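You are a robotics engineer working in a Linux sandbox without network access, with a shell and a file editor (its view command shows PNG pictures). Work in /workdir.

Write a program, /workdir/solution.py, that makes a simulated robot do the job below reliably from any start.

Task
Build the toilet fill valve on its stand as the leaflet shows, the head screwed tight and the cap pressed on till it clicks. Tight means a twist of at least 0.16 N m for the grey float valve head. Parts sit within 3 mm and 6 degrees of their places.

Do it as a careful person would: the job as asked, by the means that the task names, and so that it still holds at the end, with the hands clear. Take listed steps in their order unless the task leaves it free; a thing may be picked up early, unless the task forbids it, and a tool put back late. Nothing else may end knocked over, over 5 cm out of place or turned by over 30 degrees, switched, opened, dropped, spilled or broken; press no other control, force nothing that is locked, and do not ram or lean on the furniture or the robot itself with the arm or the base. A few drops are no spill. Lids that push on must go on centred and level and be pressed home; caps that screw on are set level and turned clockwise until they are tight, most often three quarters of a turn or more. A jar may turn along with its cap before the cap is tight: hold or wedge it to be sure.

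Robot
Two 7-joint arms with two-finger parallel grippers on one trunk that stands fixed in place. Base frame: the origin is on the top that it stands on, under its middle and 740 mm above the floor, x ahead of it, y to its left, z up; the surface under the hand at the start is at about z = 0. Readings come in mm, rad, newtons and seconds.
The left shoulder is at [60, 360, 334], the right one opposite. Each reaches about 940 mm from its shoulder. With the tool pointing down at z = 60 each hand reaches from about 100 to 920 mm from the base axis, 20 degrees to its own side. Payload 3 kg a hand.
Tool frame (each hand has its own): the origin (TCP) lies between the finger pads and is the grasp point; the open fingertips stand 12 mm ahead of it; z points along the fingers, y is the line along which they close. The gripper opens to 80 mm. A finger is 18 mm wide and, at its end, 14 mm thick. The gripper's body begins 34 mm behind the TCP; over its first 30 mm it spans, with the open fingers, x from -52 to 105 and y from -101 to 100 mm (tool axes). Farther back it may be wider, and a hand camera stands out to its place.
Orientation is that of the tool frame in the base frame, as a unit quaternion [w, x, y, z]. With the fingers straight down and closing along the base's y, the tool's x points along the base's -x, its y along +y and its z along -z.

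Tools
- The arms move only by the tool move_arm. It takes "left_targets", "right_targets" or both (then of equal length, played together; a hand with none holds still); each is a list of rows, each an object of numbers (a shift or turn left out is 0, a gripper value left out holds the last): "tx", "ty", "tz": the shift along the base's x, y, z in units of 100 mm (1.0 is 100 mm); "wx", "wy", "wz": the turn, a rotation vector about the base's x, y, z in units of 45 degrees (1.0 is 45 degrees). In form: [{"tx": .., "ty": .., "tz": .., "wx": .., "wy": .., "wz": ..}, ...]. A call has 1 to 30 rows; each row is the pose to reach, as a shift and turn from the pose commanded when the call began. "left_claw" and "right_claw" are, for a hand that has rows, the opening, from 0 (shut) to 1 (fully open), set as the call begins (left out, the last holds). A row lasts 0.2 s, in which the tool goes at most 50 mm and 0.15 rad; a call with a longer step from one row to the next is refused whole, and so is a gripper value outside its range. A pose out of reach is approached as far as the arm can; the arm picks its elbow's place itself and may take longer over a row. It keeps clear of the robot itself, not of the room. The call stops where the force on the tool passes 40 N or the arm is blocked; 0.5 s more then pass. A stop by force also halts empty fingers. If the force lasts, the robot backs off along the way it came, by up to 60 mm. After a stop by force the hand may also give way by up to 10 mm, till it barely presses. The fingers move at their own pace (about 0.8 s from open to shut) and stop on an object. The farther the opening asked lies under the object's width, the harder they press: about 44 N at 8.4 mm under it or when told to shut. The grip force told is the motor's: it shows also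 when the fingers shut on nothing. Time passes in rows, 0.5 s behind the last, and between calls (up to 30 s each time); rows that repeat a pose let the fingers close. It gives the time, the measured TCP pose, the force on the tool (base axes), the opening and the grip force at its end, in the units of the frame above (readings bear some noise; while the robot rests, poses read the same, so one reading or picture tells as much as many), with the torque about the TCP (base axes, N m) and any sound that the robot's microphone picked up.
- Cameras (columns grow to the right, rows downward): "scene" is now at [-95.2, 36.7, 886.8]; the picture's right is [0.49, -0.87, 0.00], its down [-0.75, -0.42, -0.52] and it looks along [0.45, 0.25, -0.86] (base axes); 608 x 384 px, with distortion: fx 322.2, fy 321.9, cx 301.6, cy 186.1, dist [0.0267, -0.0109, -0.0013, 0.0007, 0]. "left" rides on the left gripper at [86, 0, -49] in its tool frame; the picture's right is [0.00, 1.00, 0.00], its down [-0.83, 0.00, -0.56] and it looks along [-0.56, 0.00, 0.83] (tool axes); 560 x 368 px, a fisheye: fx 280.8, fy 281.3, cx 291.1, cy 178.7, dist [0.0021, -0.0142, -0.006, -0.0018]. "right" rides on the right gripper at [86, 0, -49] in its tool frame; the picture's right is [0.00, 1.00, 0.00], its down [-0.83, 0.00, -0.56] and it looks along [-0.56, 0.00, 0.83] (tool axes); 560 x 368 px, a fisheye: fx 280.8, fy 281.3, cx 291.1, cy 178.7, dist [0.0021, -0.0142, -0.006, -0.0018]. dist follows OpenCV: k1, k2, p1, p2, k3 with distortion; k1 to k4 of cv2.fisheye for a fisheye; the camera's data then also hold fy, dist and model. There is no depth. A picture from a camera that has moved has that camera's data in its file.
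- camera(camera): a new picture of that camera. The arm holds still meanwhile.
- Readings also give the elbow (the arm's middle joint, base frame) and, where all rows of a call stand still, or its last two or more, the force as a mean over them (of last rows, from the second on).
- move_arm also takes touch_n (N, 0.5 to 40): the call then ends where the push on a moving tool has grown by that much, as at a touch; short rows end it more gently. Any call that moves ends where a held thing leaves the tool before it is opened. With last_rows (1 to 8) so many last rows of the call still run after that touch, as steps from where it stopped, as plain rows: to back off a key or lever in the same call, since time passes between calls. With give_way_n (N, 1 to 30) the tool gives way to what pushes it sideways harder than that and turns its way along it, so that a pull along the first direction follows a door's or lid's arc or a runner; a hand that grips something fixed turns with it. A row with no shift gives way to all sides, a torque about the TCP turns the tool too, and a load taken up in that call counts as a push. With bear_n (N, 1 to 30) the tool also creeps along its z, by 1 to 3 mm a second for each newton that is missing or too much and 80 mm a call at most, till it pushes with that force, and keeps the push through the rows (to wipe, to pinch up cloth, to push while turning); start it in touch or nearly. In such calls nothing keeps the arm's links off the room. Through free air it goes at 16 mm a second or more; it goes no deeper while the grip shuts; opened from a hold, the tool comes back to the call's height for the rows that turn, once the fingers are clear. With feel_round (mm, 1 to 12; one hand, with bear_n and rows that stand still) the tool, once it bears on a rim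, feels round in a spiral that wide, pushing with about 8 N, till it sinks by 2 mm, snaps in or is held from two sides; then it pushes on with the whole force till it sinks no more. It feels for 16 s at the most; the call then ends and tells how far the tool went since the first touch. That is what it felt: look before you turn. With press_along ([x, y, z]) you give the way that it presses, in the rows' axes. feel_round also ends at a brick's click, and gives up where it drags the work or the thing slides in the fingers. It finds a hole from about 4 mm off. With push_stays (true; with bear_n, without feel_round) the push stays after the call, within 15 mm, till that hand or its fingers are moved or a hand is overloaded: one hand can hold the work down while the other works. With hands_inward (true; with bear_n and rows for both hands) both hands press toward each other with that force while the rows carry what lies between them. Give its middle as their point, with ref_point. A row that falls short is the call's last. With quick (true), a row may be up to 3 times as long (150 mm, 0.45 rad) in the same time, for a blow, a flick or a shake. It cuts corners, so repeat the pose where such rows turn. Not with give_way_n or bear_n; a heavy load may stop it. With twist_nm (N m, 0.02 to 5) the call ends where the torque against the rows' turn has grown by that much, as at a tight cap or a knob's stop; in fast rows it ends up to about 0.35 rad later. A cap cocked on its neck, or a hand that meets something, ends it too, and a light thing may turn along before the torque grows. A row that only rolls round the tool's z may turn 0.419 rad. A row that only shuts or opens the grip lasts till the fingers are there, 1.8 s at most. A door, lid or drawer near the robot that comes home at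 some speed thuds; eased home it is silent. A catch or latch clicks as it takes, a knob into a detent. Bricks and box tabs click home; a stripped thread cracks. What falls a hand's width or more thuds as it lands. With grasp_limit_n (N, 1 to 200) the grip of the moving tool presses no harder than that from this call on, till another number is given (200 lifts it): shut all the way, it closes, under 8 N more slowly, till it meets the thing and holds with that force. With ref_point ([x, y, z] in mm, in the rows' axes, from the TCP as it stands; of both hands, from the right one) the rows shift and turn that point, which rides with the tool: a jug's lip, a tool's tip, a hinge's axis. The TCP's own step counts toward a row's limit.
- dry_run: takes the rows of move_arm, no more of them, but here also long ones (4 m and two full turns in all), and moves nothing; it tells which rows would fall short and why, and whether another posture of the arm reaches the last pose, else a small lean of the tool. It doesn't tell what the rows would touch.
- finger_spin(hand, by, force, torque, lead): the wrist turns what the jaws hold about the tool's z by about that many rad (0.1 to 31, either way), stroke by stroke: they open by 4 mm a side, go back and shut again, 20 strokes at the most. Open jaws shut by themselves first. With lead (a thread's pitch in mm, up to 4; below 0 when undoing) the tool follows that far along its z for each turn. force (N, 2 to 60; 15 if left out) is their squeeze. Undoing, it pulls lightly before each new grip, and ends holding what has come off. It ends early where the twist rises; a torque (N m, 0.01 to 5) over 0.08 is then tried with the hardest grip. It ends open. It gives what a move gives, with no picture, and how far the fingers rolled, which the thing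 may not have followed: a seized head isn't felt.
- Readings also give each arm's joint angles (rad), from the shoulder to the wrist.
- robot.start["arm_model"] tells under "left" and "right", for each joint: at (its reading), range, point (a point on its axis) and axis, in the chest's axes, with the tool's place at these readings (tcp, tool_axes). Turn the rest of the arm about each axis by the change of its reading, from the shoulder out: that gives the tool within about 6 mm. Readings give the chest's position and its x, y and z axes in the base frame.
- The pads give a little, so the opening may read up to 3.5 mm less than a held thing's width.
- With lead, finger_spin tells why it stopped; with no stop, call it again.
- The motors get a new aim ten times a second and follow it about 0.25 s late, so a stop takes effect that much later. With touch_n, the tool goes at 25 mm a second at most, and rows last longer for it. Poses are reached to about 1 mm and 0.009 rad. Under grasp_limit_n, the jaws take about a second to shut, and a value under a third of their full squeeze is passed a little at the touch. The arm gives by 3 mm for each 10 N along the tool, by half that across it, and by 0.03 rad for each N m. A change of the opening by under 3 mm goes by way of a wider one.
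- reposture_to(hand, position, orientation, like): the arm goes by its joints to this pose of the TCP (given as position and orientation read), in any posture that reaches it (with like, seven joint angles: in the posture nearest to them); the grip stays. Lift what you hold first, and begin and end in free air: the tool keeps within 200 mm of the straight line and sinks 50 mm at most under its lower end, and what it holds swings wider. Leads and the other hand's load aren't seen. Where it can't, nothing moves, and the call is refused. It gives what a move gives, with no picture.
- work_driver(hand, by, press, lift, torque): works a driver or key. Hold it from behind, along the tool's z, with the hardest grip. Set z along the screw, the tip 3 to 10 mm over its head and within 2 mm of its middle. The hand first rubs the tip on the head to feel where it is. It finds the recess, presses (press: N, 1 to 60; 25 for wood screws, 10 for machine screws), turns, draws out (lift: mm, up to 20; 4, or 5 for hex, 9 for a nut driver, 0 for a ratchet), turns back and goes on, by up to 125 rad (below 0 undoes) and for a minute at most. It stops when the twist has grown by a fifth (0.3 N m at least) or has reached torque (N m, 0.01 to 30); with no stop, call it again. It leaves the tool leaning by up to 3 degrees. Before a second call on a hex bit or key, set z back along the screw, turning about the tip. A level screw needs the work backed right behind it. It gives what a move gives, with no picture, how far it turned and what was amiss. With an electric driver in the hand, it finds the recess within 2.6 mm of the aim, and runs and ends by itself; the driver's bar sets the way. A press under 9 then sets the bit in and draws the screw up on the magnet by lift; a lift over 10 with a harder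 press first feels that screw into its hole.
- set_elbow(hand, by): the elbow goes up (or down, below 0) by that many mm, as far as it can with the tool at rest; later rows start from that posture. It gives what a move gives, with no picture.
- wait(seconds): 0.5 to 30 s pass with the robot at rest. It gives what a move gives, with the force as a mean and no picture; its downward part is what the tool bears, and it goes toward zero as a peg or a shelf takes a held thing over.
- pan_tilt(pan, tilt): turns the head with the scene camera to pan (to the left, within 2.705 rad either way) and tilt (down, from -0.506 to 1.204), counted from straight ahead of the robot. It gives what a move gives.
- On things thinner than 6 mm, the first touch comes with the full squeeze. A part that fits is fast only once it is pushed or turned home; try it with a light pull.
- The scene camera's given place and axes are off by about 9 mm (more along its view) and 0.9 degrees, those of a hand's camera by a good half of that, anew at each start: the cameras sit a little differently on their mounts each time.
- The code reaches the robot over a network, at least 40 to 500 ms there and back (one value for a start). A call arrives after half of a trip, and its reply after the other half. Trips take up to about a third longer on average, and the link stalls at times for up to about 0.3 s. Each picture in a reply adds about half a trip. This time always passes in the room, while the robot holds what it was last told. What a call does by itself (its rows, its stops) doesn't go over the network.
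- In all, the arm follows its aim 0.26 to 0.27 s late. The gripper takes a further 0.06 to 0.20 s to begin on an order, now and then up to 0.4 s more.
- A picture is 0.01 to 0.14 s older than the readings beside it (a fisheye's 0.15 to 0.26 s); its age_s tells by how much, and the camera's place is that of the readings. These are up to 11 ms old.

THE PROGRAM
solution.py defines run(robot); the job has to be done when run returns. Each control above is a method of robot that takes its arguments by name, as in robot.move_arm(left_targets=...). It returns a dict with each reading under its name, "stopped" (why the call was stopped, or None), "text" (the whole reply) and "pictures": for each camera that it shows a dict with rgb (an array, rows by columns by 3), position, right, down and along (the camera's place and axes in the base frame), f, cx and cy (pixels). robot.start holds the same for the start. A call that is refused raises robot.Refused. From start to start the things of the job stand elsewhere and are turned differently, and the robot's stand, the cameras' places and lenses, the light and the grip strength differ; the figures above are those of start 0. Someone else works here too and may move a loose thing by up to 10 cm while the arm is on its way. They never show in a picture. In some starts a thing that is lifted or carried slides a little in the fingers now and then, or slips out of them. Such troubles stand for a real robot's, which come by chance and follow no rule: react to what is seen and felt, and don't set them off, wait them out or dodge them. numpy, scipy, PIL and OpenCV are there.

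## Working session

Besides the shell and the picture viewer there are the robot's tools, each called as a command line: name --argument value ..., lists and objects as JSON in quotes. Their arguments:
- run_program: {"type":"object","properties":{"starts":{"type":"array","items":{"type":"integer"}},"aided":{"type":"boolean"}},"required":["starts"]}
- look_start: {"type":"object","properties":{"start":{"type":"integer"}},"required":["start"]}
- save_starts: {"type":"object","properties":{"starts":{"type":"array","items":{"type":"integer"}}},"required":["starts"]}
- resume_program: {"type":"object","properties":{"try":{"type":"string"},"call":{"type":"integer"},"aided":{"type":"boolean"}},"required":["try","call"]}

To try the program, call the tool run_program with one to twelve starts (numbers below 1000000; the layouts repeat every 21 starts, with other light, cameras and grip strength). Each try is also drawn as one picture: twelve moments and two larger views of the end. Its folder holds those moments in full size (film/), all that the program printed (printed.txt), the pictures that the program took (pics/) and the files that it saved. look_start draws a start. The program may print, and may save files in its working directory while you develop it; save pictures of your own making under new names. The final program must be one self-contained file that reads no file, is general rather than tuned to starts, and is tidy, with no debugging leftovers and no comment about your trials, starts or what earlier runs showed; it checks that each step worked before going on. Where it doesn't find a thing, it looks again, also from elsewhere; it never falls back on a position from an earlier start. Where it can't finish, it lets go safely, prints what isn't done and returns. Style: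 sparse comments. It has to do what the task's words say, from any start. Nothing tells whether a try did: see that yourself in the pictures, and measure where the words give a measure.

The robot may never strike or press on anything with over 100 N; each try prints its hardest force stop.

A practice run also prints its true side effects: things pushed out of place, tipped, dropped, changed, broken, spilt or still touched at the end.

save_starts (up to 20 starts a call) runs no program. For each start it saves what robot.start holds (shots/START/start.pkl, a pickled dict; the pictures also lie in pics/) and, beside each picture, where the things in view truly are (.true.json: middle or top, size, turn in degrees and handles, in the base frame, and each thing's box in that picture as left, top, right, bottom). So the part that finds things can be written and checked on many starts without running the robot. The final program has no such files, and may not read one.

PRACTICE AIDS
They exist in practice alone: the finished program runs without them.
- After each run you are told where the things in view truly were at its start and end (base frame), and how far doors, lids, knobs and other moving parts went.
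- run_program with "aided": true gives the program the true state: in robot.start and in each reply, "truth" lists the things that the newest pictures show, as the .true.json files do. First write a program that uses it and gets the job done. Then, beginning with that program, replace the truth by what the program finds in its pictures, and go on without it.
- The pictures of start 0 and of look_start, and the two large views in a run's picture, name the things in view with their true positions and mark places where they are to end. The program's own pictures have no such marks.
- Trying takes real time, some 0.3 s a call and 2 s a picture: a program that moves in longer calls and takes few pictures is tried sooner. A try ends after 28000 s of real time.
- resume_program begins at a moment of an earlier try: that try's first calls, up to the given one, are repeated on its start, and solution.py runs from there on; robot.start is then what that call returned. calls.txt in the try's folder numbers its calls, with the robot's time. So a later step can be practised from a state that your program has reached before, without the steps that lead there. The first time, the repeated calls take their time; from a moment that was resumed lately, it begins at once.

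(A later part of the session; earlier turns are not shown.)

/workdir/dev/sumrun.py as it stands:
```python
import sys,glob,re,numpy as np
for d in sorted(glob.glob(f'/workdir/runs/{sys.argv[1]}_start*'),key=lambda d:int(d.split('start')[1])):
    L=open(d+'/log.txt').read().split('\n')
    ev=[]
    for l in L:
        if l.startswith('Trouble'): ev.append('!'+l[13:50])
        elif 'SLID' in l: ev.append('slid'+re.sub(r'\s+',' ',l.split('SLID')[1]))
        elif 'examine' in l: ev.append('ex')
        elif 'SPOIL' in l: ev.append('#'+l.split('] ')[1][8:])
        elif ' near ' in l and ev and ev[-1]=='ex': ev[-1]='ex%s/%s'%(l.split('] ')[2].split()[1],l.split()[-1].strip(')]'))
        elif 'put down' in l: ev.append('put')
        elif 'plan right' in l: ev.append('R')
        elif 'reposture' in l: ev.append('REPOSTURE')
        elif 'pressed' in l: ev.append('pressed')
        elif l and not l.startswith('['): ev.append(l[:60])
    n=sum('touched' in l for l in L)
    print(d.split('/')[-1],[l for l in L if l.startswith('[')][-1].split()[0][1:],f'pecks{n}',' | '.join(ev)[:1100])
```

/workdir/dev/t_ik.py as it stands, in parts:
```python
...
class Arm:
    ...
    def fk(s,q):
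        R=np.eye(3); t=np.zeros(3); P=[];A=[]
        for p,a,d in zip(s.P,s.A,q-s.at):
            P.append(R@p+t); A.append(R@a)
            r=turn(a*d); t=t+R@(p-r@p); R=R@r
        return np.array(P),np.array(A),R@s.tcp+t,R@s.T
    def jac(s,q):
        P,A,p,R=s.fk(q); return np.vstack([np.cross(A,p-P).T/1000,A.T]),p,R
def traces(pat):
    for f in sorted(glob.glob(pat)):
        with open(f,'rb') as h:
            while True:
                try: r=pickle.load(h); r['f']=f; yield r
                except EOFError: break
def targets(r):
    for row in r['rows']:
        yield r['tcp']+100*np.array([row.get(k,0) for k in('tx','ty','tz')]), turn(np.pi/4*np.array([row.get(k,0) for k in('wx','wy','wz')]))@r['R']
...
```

```bash
cd /workdir/dev; cat > t_ik2.py <<'E'
from t_ik import *
def follow2(arm,q,ts,mode,edge=0.0):
    lo,hi=arm.range.T; lo=lo+edge; hi=hi-edge; worst=0; hit=0; big=0
    for p,R in ts:
        q0=q
        for _ in range(4 if mode=='set' else 30):
            J,p0,R0=arm.jac(q); e=np.r_[(p-p0)/1000,Rotation.from_matrix(R@R0.T).as_rotvec()]
            if np.abs(e).max()<3e-4: break
            dls=lambda J,e: J.T@np.linalg.solve(J@J.T+1e-4*np.eye(6),e)
            d=dls(J,e); over=(q+d<lo)|(q+d>hi)
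            if over.any():
                hit=1
                if mode=='set':
                    fix=np.where(over,np.clip(q+d,lo,hi)-q,0); d=fix+dls(J*~over,e-J@fix)
            q=np.clip(q+d,lo,hi)
        worst=max(worst,np.linalg.norm(arm.fk(q)[2]-p)); big=max(big,np.abs(q-q0).max())
    return q,worst,hit,big
if __name__=='__main__':
    L=Arm('left'); nohit=[]
    for r in traces('../runs/028_start*/trace.pkl'):
        if r['side']!='left' or r['opt']: continue
        if np.abs(r['q1']-r['q0']).max()<0.1: continue
        ts=list(targets(r)); short=np.linalg.norm(r['tcp1']-ts[-1][0])
        q,w,hit,big=follow2(L,r['q0'],ts,'set')
        dv=lambda q:np.linalg.norm(L.fk(q)[0][3]-L.fk(r['q1'])[0][3])
        if not hit and short<5: nohit.append((dv(q),big)); 
        if hit or short>5 or dv(q)>30:
            q2,w2,_,big2=follow2(L,r['q0'],ts,'clip')
            print(r['f'][16:19],int(r['t']),len(ts),'hit',hit,'short %.0f'%short,'| set err %.0f elbow %.0f step %.2f | clip err %.0f elbow %.0f step %.2f'%(w,dv(q),big,w2,dv(q2),big2),r['q1'],'STOP' if r['stopped'] else '')
    print(len(nohit),np.percentile(nohit,[50,90,99,100],axis=0))
E
python3 t_ik2.py | cut -c1-170 | tail -100
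```

```text
t0/ 797 7 hit 0 short 1 | set err 0 elbow 225 step 0.19 | clip err 0 elbow 225 step 0.19 [-0.65 -0.03  0.19  2.96  0.96  0.25 -2.19] 
t0/ 801 8 hit 1 short 1 | set err 0 elbow 9 step 0.17 | clip err 0 elbow 10 step 0.17 [-0.86 -0.67  0.26  2.99  0.5   0.84 -1.78] 
t0/ 804 18 hit 1 short 2 | set err 0 elbow 17 step 0.14 | clip err 18 elbow 70 step 0.12 [-1.34 -1.38  1.19  2.99  1.15  1.23  0.12] 
t0/ 815 8 hit 0 short 0 | set err 0 elbow 58 step 0.13 | clip err 0 elbow 58 step 0.13 [-1.33 -1.45  1.41  2.83  0.85  1.25  1.17] 
t0/ 866 7 hit 1 short 2 | set err 1 elbow 0 step 0.28 | clip err 14 elbow 8 step 0.38 [-0.59 -0.02  0.14  2.96  0.98  0.24 -2.19] 
t0/ 868 8 hit 1 short 1 | set err 0 elbow 10 step 0.19 | clip err 0 elbow 22 step 0.19 [-0.88 -0.68  0.28  2.99  0.52  0.86 -1.79] 
t0/ 872 18 hit 1 short 1 | set err 0 elbow 16 step 0.14 | clip err 18 elbow 73 step 0.13 [-1.36 -1.42  1.2   2.98  1.16  1.27  0.1 ] 
t0/ 903 11 hit 0 short 1 | set err 0 elbow 42 step 0.10 | clip err 0 elbow 42 step 0.10 [-0.35 -1.28  1.1   2.9   1.05  1.41 -0.53] 
t0/ 926 2 hit 0 short 7 | set err 0 elbow 1 step 0.09 | clip err 0 elbow 1 step 0.09 [-0.33 -1.24  1.19  2.93  1.13  1.32 -0.54] 
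t10 19 12 hit 1 short 0 | set err 0 elbow 12 step 0.10 | clip err 1 elbow 15 step 0.10 [ 0.15 -0.53  0.69  3.03  0.58  0.62 -0.24] 
t10 27 22 hit 1 short 1 | set err 1 elbow 10 step 0.35 | clip err 38 elbow 188 step 0.14 [-0.72 -0.59  0.7   2.92  0.62  1.34 -3.05] 
t10 43 1 hit 1 short 1 | set err 0 elbow 9 step 0.05 | clip err 2 elbow 12 step 0.04 [-0.52  0.2   0.66  3.03  0.69  0.45 -3.03] 
t10 79 8 hit 1 short 3 | set err 0 elbow 23 step 0.50 | clip err 17 elbow 145 step 0.08 [-0.43 -0.95  0.99  3.03  0.63  1.12 -1.12] 
t10 85 6 hit 1 short 2 | set err 0 elbow 15 step 0.13 | clip err 10 elbow 69 step 0.11 [-0.81 -0.77  1.64  3.02  1.13  0.81 -1.3 ] 
t10 143 13 hit 1 short 1 | set err 0 elbow 11 step 0.40 | clip err 35 elbow 117 step 0.27 [-0.03 -0.47  0.28  3.01  1.31  0.58 -2.02] 
t10 182 18 hit 1 short 1 | set err 0 elbow 11 step 0.19 | clip err 19 elbow 83 step 0.12 [ 0.51 -0.78  0.86  3.03  1.06  0.83 -1.59] 
t10 189 6 hit 1 short 1 | set err 0 elbow 2 step 0.22 | clip err 0 elbow 1 step 0.21 [ 0.16  0.01  1.26  2.95  1.37  0.11 -1.96] 
t10 235 18 hit 1 short 2 | set err 0 elbow 42 step 0.23 | clip err 38 elbow 223 step 0.14 [ 0.24 -1.18  1.16  3.03  1.34  1.25 -1.72] 
t10 243 6 hit 1 short 1 | set err 0 elbow 86 step 0.11 | clip err 0 elbow 99 step 0.11 [-0.   -1.25  1.72  2.99  1.87  1.3  -1.9 ] 
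t10 253 20 hit 1 short 2 | set err 0 elbow 69 step 0.14 | clip err 0 elbow 71 step 0.14 [-0.21 -0.43  1.44  2.51  0.36  1.32 -3.49] 
t10 269 10 hit 0 short 3 | set err 0 elbow 136 step 0.33 | clip err 0 elbow 136 step 0.33 [-0.64  0.2   1.85  2.52 -0.18  1.26 -2.99] 
t10 298 24 hit 1 short 3 | set err 0 elbow 107 step 0.10 | clip err 0 elbow 107 step 0.10 [-1.33  0.81  2.16  2.95 -0.65  0.87 -1.33] 
t10 312 22 hit 1 short 1 | set err 0 elbow 46 step 0.16 | clip err 8 elbow 68 step 0.13 [-1.36  0.63  2.42  2.99 -0.62  0.75  1.21] 
t10 329 1 hit 0 short 1 | set err 8 elbow 84 step 0.81 | clip err 0 elbow 97 step 0.94 [-0.99 -0.13  2.43  2.96  0.75  0.12 -0.53] 
t10 360 23 hit 1 short 1 | set err 0 elbow 17 step 0.12 | clip err 2 elbow 23 step 0.11 [ 0.12 -0.52  0.74  3.03  0.62  0.61 -1.81] 
t10 373 12 hit 1 short 1 | set err 0 elbow 2 step 0.27 | clip err 7 elbow 39 step 0.23 [-0.05 -0.44 -0.2   2.99  0.9   0.61 -2.04] 
t10 391 24 hit 1 short 2 | set err 0 elbow 1 step 0.25 | clip err 13 elbow 13 step 0.18 [-1.31 -0.15  0.78  2.68  0.78  1.35  0.39] 
t10 414 12 hit 1 short 2 | set err 5 elbow 6 step 0.36 | clip err 20 elbow 118 step 0.17 [-0.41 -0.59  0.4   3.03  0.65  0.73 -1.89] 
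t10 423 6 hit 1 short 1 | set err 0 elbow 1 step 0.12 | clip err 5 elbow 4 step 0.12 [-0.52 -0.05  0.6   2.98  1.07  0.26 -2.27] 
t10 427 18 hit 1 short 1 | set err 0 elbow 16 step 0.12 | clip err 9 elbow 47 step 0.12 [-0.97 -1.08  1.19  2.94  1.1   1.17  0.04] 
t10 481 9 hit 1 short 1 | set err 0 elbow 12 step 0.43 | clip err 43 elbow 169 step 0.21 [-0.81 -0.86  0.95  3.03  1.14  0.92 -1.63] 
t10 488 6 hit 1 short 1 | set err 0 elbow 92 step 0.20 | clip err 0 elbow 135 step 0.21 [-1.35 -0.53  1.63  2.94  1.66  0.61 -2.04] 
t10 496 7 hit 1 short 2 | set err 0 elbow 15 step 0.21 | clip err 0 elbow 16 step 0.21 [-0.86 -0.93  1.    3.03  1.19  0.99 -1.66] 
t10 714 24 hit 1 short 2 | set err 3 elbow 2 step 0.41 | clip err 20 elbow 3 step 0.16 [ 1.12  0.   -0.2   2.41  0.04  1.48  0.04] 
t10 736 18 hit 1 short 2 | set err 0 elbow 2 step 0.31 | clip err 39 elbow 161 step 0.08 [ 1.84 -1.03 -1.05  3.03 -0.93  0.89 -0.28] 
t10 777 22 hit 1 short 1 | set err 0 elbow 41 step 0.31 | clip err 40 elbow 136 step 0.13 [ 0.34 -1.48  1.28  3.    1.25  1.3   0.07] 
t10 791 8 hit 0 short 2 | set err 0 elbow 33 step 0.06 | clip err 0 elbow 33 step 0.06 [-1.1  -0.89  2.17  2.24  0.8   1.59 -0.37] 
t10 825 9 hit 1 short 2 | set err 0 elbow 17 step 0.40 | clip err 38 elbow 166 step 0.18 [-0.76 -0.91  0.83  3.04  1.02  0.97 -1.58] 
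t10 830 6 hit 1 short 1 | set err 0 elbow 23 step 0.21 | clip err 5 elbow 159 step 0.27 [-1.36 -0.5   1.62  2.95  1.65  0.59 -2.03] 
t10 832 7 hit 1 short 2 | set err 0 elbow 5 step 0.24 | clip err 0 elbow 10 step 0.24 [-0.87 -0.99  0.92  3.01  1.1   1.07 -1.63] 
t10 836 6 hit 1 short 1 | set err 0 elbow 24 step 0.20 | clip err 0 elbow 51 step 0.21 [-1.35 -0.55  1.63  2.95  1.66  0.64 -2.03] 
t10 838 7 hit 1 short 1 | set err 0 elbow 39 step 0.22 | clip err 0 elbow 47 step 0.22 [-0.94 -1.1   1.    3.01  1.18  1.19 -1.67] 
t10 841 7 hit 0 short 1 | set err 0 elbow 31 step 0.14 | clip err 0 elbow 31 step 0.14 [-1.02 -1.12  1.13  2.9   1.04  1.24 -0.75] 
t10 887 18 hit 1 short 2 | set err 0 elbow 64 step 0.16 | clip err 9 elbow 13 step 0.11 [-0.83 -1.1   1.15  2.98  0.45  1.07  1.54] 
t10 914 14 hit 1 short 1 | set err 0 elbow 24 step 0.14 | clip err 3 elbow 54 step 0.14 [ 0.07 -0.92 -0.72  3.02 -0.42  1.01 -1.63] 
t10 919 7 hit 1 short 85 | set err 0 elbow 114 step 0.21 | clip err 27 elbow 215 step 0.21 [ 0.36 -1.03 -1.24  3.03 -0.95  1.01 -1.34] 
t10 943 7 hit 0 short 1 | set err 0 elbow 113 step 0.15 | clip err 0 elbow 113 step 0.15 [ 0.76 -0.38 -1.5   3.   -0.69  0.47 -2.03] 
t10 948 24 hit 1 short 2 | set err 0 elbow 19 step 0.18 | clip err 10 elbow 57 step 0.13 [ 0.06 -0.71 -0.58  2.92 -0.27  1.08  0.7 ] 
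t10 967 8 hit 1 short 2 | set err 0 elbow 19 step 0.20 | clip err 2 elbow 26 step 0.20 [ 0.96 -0.1  -1.47  3.03 -0.42  0.28  0.28] 
t10 969 1 hit 1 short 15 | set err 0 elbow 36 step 0.79 | clip err 0 elbow 32 step 0.84 [ 1.14 -0.08 -1.62  3.03 -0.38  0.26  0.25] 
t10 992 7 hit 0 short 2 | set err 0 elbow 183 step 0.13 | clip err 0 elbow 183 step 0.13 [ 0.72 -0.33 -1.43  3.01 -0.58  0.43 -2.11] 
t10 998 24 hit 1 short 1 | set err 0 elbow 560 step 0.21 | clip err 36 elbow 514 step 0.16 [-1.3  -1.47  1.1   3.    1.09  1.52 -0.26] 
t10 1006 7 hit 1 short 77 | set err 2 elbow 51 step 0.17 | clip err 5 elbow 107 step 0.11 [-1.35 -1.72  1.46  3.03  1.48  1.73 -0.1 ] 
t10 1009 4 hit 1 short 1 | set err 0 elbow 54 step 0.10 | clip err 0 elbow 55 step 0.10 [-1.37 -1.58  1.13  2.99  1.14  1.65 -0.08] 
t10 1011 3 hit 0 short 2 | set err 0 elbow 43 step 0.09 | clip err 0 elbow 43 step 0.09 [-1.4  -1.47  0.85  2.86  0.85  1.66 -0.03] 
t10 1037 22 hit 1 short 2 | set err 0 elbow 8 step 0.25 | clip err 42 elbow 123 step 0.15 [ 0.43 -1.22 -0.96  3.02 -0.92  1.28  0.94] 
t10 1044 7 hit 1 short 121 | set err 2 elbow 121 step 0.20 | clip err 15 elbow 115 step 0.13 [ 0.51 -1.3  -1.11  3.03 -1.08  1.35  1.02] 
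t10 1068 7 hit 0 short 1 | set err 0 elbow 198 step 0.12 | clip err 0 elbow 198 step 0.12 [ 0.78 -0.38 -1.53  3.   -0.7   0.46 -2.03] 
t10 1074 24 hit 1 short 1 | set err 0 elbow 7 step 0.18 | clip err 10 elbow 45 step 0.12 [ 0.04 -0.71 -0.54  2.92 -0.28  1.08  0.61] 
t10 1128 2 hit 0 short 5 | set err 0 elbow 4 step 0.08 | clip err 0 elbow 4 step 0.08 [ 0.9  -0.45 -0.29  2.85 -0.07  0.99  0.3 ] 
t13 18 14 hit 1 short 0 | set err 0 elbow 14 step 0.26 | clip err 8 elbow 60 step 0.13 [ 0.19 -0.74  0.59  3.03  0.53  0.83 -1.63] 
t13 23 12 hit 1 short 1 | set err 0 elbow 13 step 0.10 | clip err 0 elbow 14 step 0.10 [-0.08 -0.72  0.99  3.03  0.89  0.79 -0.45] 
t13 78 6 hit 0 short 1 | set err 2 elbow 310 step 0.80 | clip err 0 elbow 278 step 0.89 [-1.13 -0.57  1.95  2.75  1.62  0.38 -0.84] 
t13 138 13 hit 1 short 0 | set err 0 elbow 20 step 0.36 | clip err 34 elbow 132 step 0.23 [-0.68 -0.57  0.53  3.01  1.19  0.92 -2.23] 
t13 184 18 hit 1 short 1 | set err 0 elbow 11 step 0.23 | clip err 33 elbow 168 step 0.13 [ 0.27 -1.05  1.09  3.03  1.26  1.12 -1.7 ] 
t13 193 6 hit 1 short 2 | set err 0 elbow 83 step 0.12 | clip err 2 elbow 118 step 0.13 [-0.04 -1.09  1.68  2.99  1.83  1.15 -1.94] 
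t13 202 6 hit 0 short 3 | set err 0 elbow 35 step 0.10 | clip err 0 elbow 35 step 0.10 [-0.01 -1.17  1.7   2.99  1.85  1.22 -1.92] 
t13 227 17 hit 0 short 3 | set err 0 elbow 39 step 0.11 | clip err 0 elbow 39 step 0.11 [-1.59 -0.89  1.11  2.94  0.98  0.98 -0.68] 
t13 249 8 hit 1 short 3 | set err 0 elbow 434 step 0.70 | clip err 55 elbow 252 step 0.14 [-1.48 -0.86  0.95  3.03  1.14  0.92 -1.62] 
t13 256 6 hit 0 short 1 | set err 0 elbow 116 step 0.22 | clip err 0 elbow 116 step 0.22 [-2.03 -0.43  1.61  2.94  1.62  0.52 -2.03] 
t13 261 13 hit 1 short 2 | set err 2 elbow 85 step 0.18 | clip err 13 elbow 62 step 0.14 [-1.56 -1.48  1.39  3.    1.35  1.29  0.07] 
t13 279 9 hit 1 short 1 | set err 0 elbow 1 step 0.14 | clip err 0 elbow 1 step 0.14 [-1.68 -0.65  1.09  2.79  0.64  1.04 -3.64] 
t13 281 6 hit 0 short 0 | set err 0 elbow 157 step 0.28 | clip err 0 elbow 157 step 0.28 [-1.96  0.17  1.17  2.83 -0.38  0.49 -2.87] 
t13 296 19 hit 0 short 2 | set err 0 elbow 373 step 0.20 | clip err 0 elbow 373 step 0.20 [ 0.84  0.25  0.39  2.22 -0.06  1.65  0.07] 
t13 304 6 hit 0 short 25 | set err 0 elbow 23 step 0.06 | clip err 0 elbow 23 step 0.06 [ 0.89  0.48  0.33  2.23 -0.12  1.42  0.12] STOP
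t13 344 18 hit 1 short 1 | set err 2 elbow 4 step 0.37 | clip err 51 elbow 187 step 0.11 [ 0.46 -0.78  0.87  3.03  1.06  0.84 -1.59] 
t13 353 6 hit 1 short 1 | set err 0 elbow 9 step 0.24 | clip err 1 elbow 8 step 0.21 [ 0.03 -0.02  1.37  2.95  1.4   0.14 -1.97] 
t13 468 8 hit 1 short 1 | set err 1 elbow 14 step 0.74 | clip err 64 elbow 272 step 0.16 [-1.57 -0.96  1.03  3.03  1.21  1.03 -1.68] 
t13 477 6 hit 1 short 2 | set err 0 elbow 78 step 0.15 | clip err 0 elbow 96 step 0.16 [-1.96 -0.83  1.64  2.97  1.75  0.9  -1.99] 
t13 527 8 hit 1 short 3 | set err 0 elbow 505 step 0.60 | clip err 56 elbow 348 step 0.18 [-1.6  -1.03  1.07  3.03  1.25  1.11 -1.7 ] 
t13 594 7 hit 1 short 2 | set err 0 elbow 7 step 0.50 | clip err 57 elbow 219 step 0.22 [-1.36 -0.9   0.98  3.03  1.18  0.97 -1.66] 
t13 602 6 hit 1 short 1 | set err 0 elbow 43 step 0.18 | clip err 0 elbow 69 step 0.19 [-1.84 -0.55  1.61  2.95  1.67  0.64 -2.04] 
t13 604 7 hit 1 short 1 | set err 0 elbow 4 step 0.18 | clip err 0 elbow 7 step 0.18 [-1.38 -0.94  1.01  3.03  1.19  1.   -1.66] 
t13 607 18 hit 1 short 2 | set err 2 elbow 100 step 0.17 | clip err 11 elbow 17 step 0.13 [-1.45 -1.43  1.39  2.94  1.24  1.29  0.62] 
t13 640 11 hit 0 short 1 | set err 0 elbow 47 step 0.11 | clip err 0 elbow 47 step 0.11 [-0.34 -1.24  1.21  2.93  1.14  1.32 -0.54] 
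t13 851 7 hit 0 short 17 | set err 0 elbow 14 step 0.13 | clip err 0 elbow 14 step 0.13 [-1.09 -0.91  1.84  2.89  0.85  0.78  1.7 ] STOP
t13 873 16 hit 1 short 2 | set err 3 elbow 24 step 0.38 | clip err 27 elbow 208 step 0.13 [ 0.57 -1.18 -1.06  3.03 -0.81  1.19 -1.36] 
t13 881 6 hit 1 short 101 | set err 0 elbow 74 step 0.15 | clip err 8 elbow 126 step 0.16 [ 0.64 -1.2  -1.23  3.03 -0.98  1.17 -1.29] 
t13 902 16 hit 1 short 1 | set err 0 elbow 21 step 0.12 | clip err 2 elbow 39 step 0.12 [ 0.56 -1.17 -1.06  3.03 -0.8   1.18 -1.38] 
t13 910 4 hit 1 short 49 | set err 0 elbow 32 step 0.16 | clip err 9 elbow 59 step 0.12 [ 0.64 -1.18 -1.23  3.03 -0.98  1.16 -1.3 ] 
t13 940 6 hit 0 short 2 | set err 0 elbow 72 step 0.17 | clip err 0 elbow 72 step 0.17 [ 0.99 -0.34 -1.45  3.03 -0.61  0.42 -2.1 ] 
t13 945 24 hit 1 short 1 | set err 0 elbow 3 step 0.22 | clip err 26 elbow 86 step 0.15 [ 0.59 -0.86 -0.91  2.93 -0.55  1.15  0.91] 
t13 1027 8 hit 0 short 1 | set err 0 elbow 175 step 0.11 | clip err 0 elbow 175 step 0.11 [ 1.15 -0.47 -1.76  3.   -0.49  0.71 -2.38] 
t13 1031 1 hit 0 short 2 | set err 0 elbow 32 step 0.18 | clip err 0 elbow 32 step 0.18 [ 1.4  -0.38 -1.96  3.02 -0.34  0.57 -2.5 ] 
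t13 1065 7 hit 1 short 1 | set err 0 elbow 4 step 0.11 | clip err 0 elbow 5 step 0.10 [ 0.09 -0.08  0.17  3.03 -0.39  0.73 -0.16] 
t13 1074 7 hit 1 short 1 | set err 0 elbow 12 step 0.09 | clip err 0 elbow 12 step 0.09 [-0.48 -0.09  0.26  3.03  0.45  0.74  0.13] 
502 [[  2.66   0.12]
 [ 10.27   0.21]
 [175.01   0.67]
 [373.48   0.83]]
```

```bash
cd /workdir/dev; cat > t_ik3.py <<'E'
from t_ik2 import *
L=Arm('left')
for r in traces('../runs/028_start*/trace.pkl'):
    if r['stopped'] and 'blocked' in r['stopped']:
        P,A,p,R=L.fk(r['q1'])
        print(r['f'][16:19],int(r['t']),r['stopped'][20:90],'tcp',p.round(),'z',R[:,2],'\n   wrist',P[5].round(),'axis6',A[5],'forearm',A[4],'elbow',P[3].round(),'p7',P[6].round(), 'bulge+',(P[5]+75*A[5]).round(),'bulge-',(P[5]-75*A[5]).round())
E
python3 t_ik3.py; python3 sumrun.py 028
```

```text
t0/ 108 ft hand): the arm was blocked; the commanded pose is now the measured  tcp [384. 322.  44.] z [ 0.19  0.51 -0.84] 
   wrist [259. 236. 209.] axis6 [0.13 0.84 0.53] forearm [-0.29 -0.48  0.83] elbow [ 91. 109. 541.] p7 [365. 272. 128.] bulge+ [268. 299. 249.] bulge- [249. 173. 169.]
t10 895 ft hand): the arm was blocked (forearm on something outside); the comm tcp [299. 449.  29.] z [-0.19  0.51 -0.84] 
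   wrist [256. 310. 201.] axis6 [-0.32  0.78  0.55] forearm [-0.07 -0.59  0.8 ] elbow [161. 121. 532.] p7 [318. 398. 113.] bulge+ [233. 368. 242.] bulge- [280. 252. 160.]
t13 304 ft hand): the arm was blocked (hand on something outside); the command tcp [170.  43.  82.] z [-0.28  0.77 -0.57] 
   wrist [220. -66. 272.] axis6 [ 0.96  0.27 -0.1 ] forearm [-0.04  0.45  0.89] elbow [174. 176. 578.] p7 [197. -34. 139.] bulge+ [292. -45. 264.] bulge- [149. -86. 280.]
t13 503 ft hand): the arm was blocked (forearm on something outside); the comm tcp [296. 540.  29.] z [-0.55  0.64 -0.54] 
   wrist [339. 354. 147.] axis6 [-0.26  0.48  0.84] forearm [-0.26 -0.87  0.41] elbow [175.  55. 341.] p7 [351. 476.  82.] bulge+ [320. 390. 210.] bulge- [359. 319.  84.]
t13 507 ft hand): the arm was blocked (forearm on something outside); the comm tcp [299. 539.  30.] z [-0.54  0.65 -0.54] 
   wrist [339. 353. 149.] axis6 [-0.26  0.48  0.84] forearm [-0.26 -0.87  0.42] elbow [173.  54. 343.] p7 [352. 474.  84.] bulge+ [319. 388. 212.] bulge- [359. 317.  86.]
t13 851 ft hand): the arm was blocked (forearm on something outside); the comm tcp [319. 359.  77.] z [-0.19  0.51 -0.84] 
   wrist [274. 232. 257.] axis6 [-0.16  0.83  0.54] forearm [-0.54 -0.53  0.65] elbow [ 10.  90. 511.] p7 [338. 308. 161.] bulge+ [262. 294. 298.] bulge- [286. 171. 217.]
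028_start0 940s pecks5 # way lock ring | #lock ring 1 | !fingers met something on their way to | #float 2 | ex0/0 | put | #valve head 1 | ex90/90 | put | ex0/0 | !e is no room to put the diaphragm dow | #diaphragm 1 | ex0/0 | put | !left arm stopped on its way (out of r | #top cap 2 | ex90/90 | put | ex0/0 | The fill valve is built.
028_start10 1140s pecks5 !e is no room to put the lock ring dow | #lock ring 1 | ex0/0 | put | ex90/90 | put | #float 2 | ex90/90 | put | ex0/0 | slid [0. 0. 2.63] | put | #valve head 1 | ex90/90 | put | ex0/0 | put | #diaphragm 1 | !left arm stopped on its way (out of r | ex122/122 | put | ex0/0 | !fingers met something on their way to | #top cap 2 | !left arm stopped on its way (out of r | ex0/0 | !left arm stopped on its way (out of r | !left arm stopped on its way (out of r | !left arm stopped on its way (out of r | ex0/0 | The fill valve is built.
028_start13 1132s pecks5 # way lock ring | #lock ring 1 | !lock ring is no longer where it was s | ex0/0 | put | ex90/90 | put | #float 2 | ex90/90 | !left arm stopped on its way (stopped  | put | ex0/0 | slid [1.07 0. 0. ] | put | #valve head 1 | ex90/90 | !fingers met something on their way to | ex90/90 | put | ex0/0 | !left arm stopped on its way (stopped  | #diaphragm 1 | !left arm stopped on its way (out of r | !left arm stopped on its way (out of r | ex0/0 | !fingers met something on their way to | #top cap 2 | ex0/0 | The fill valve is built.
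```

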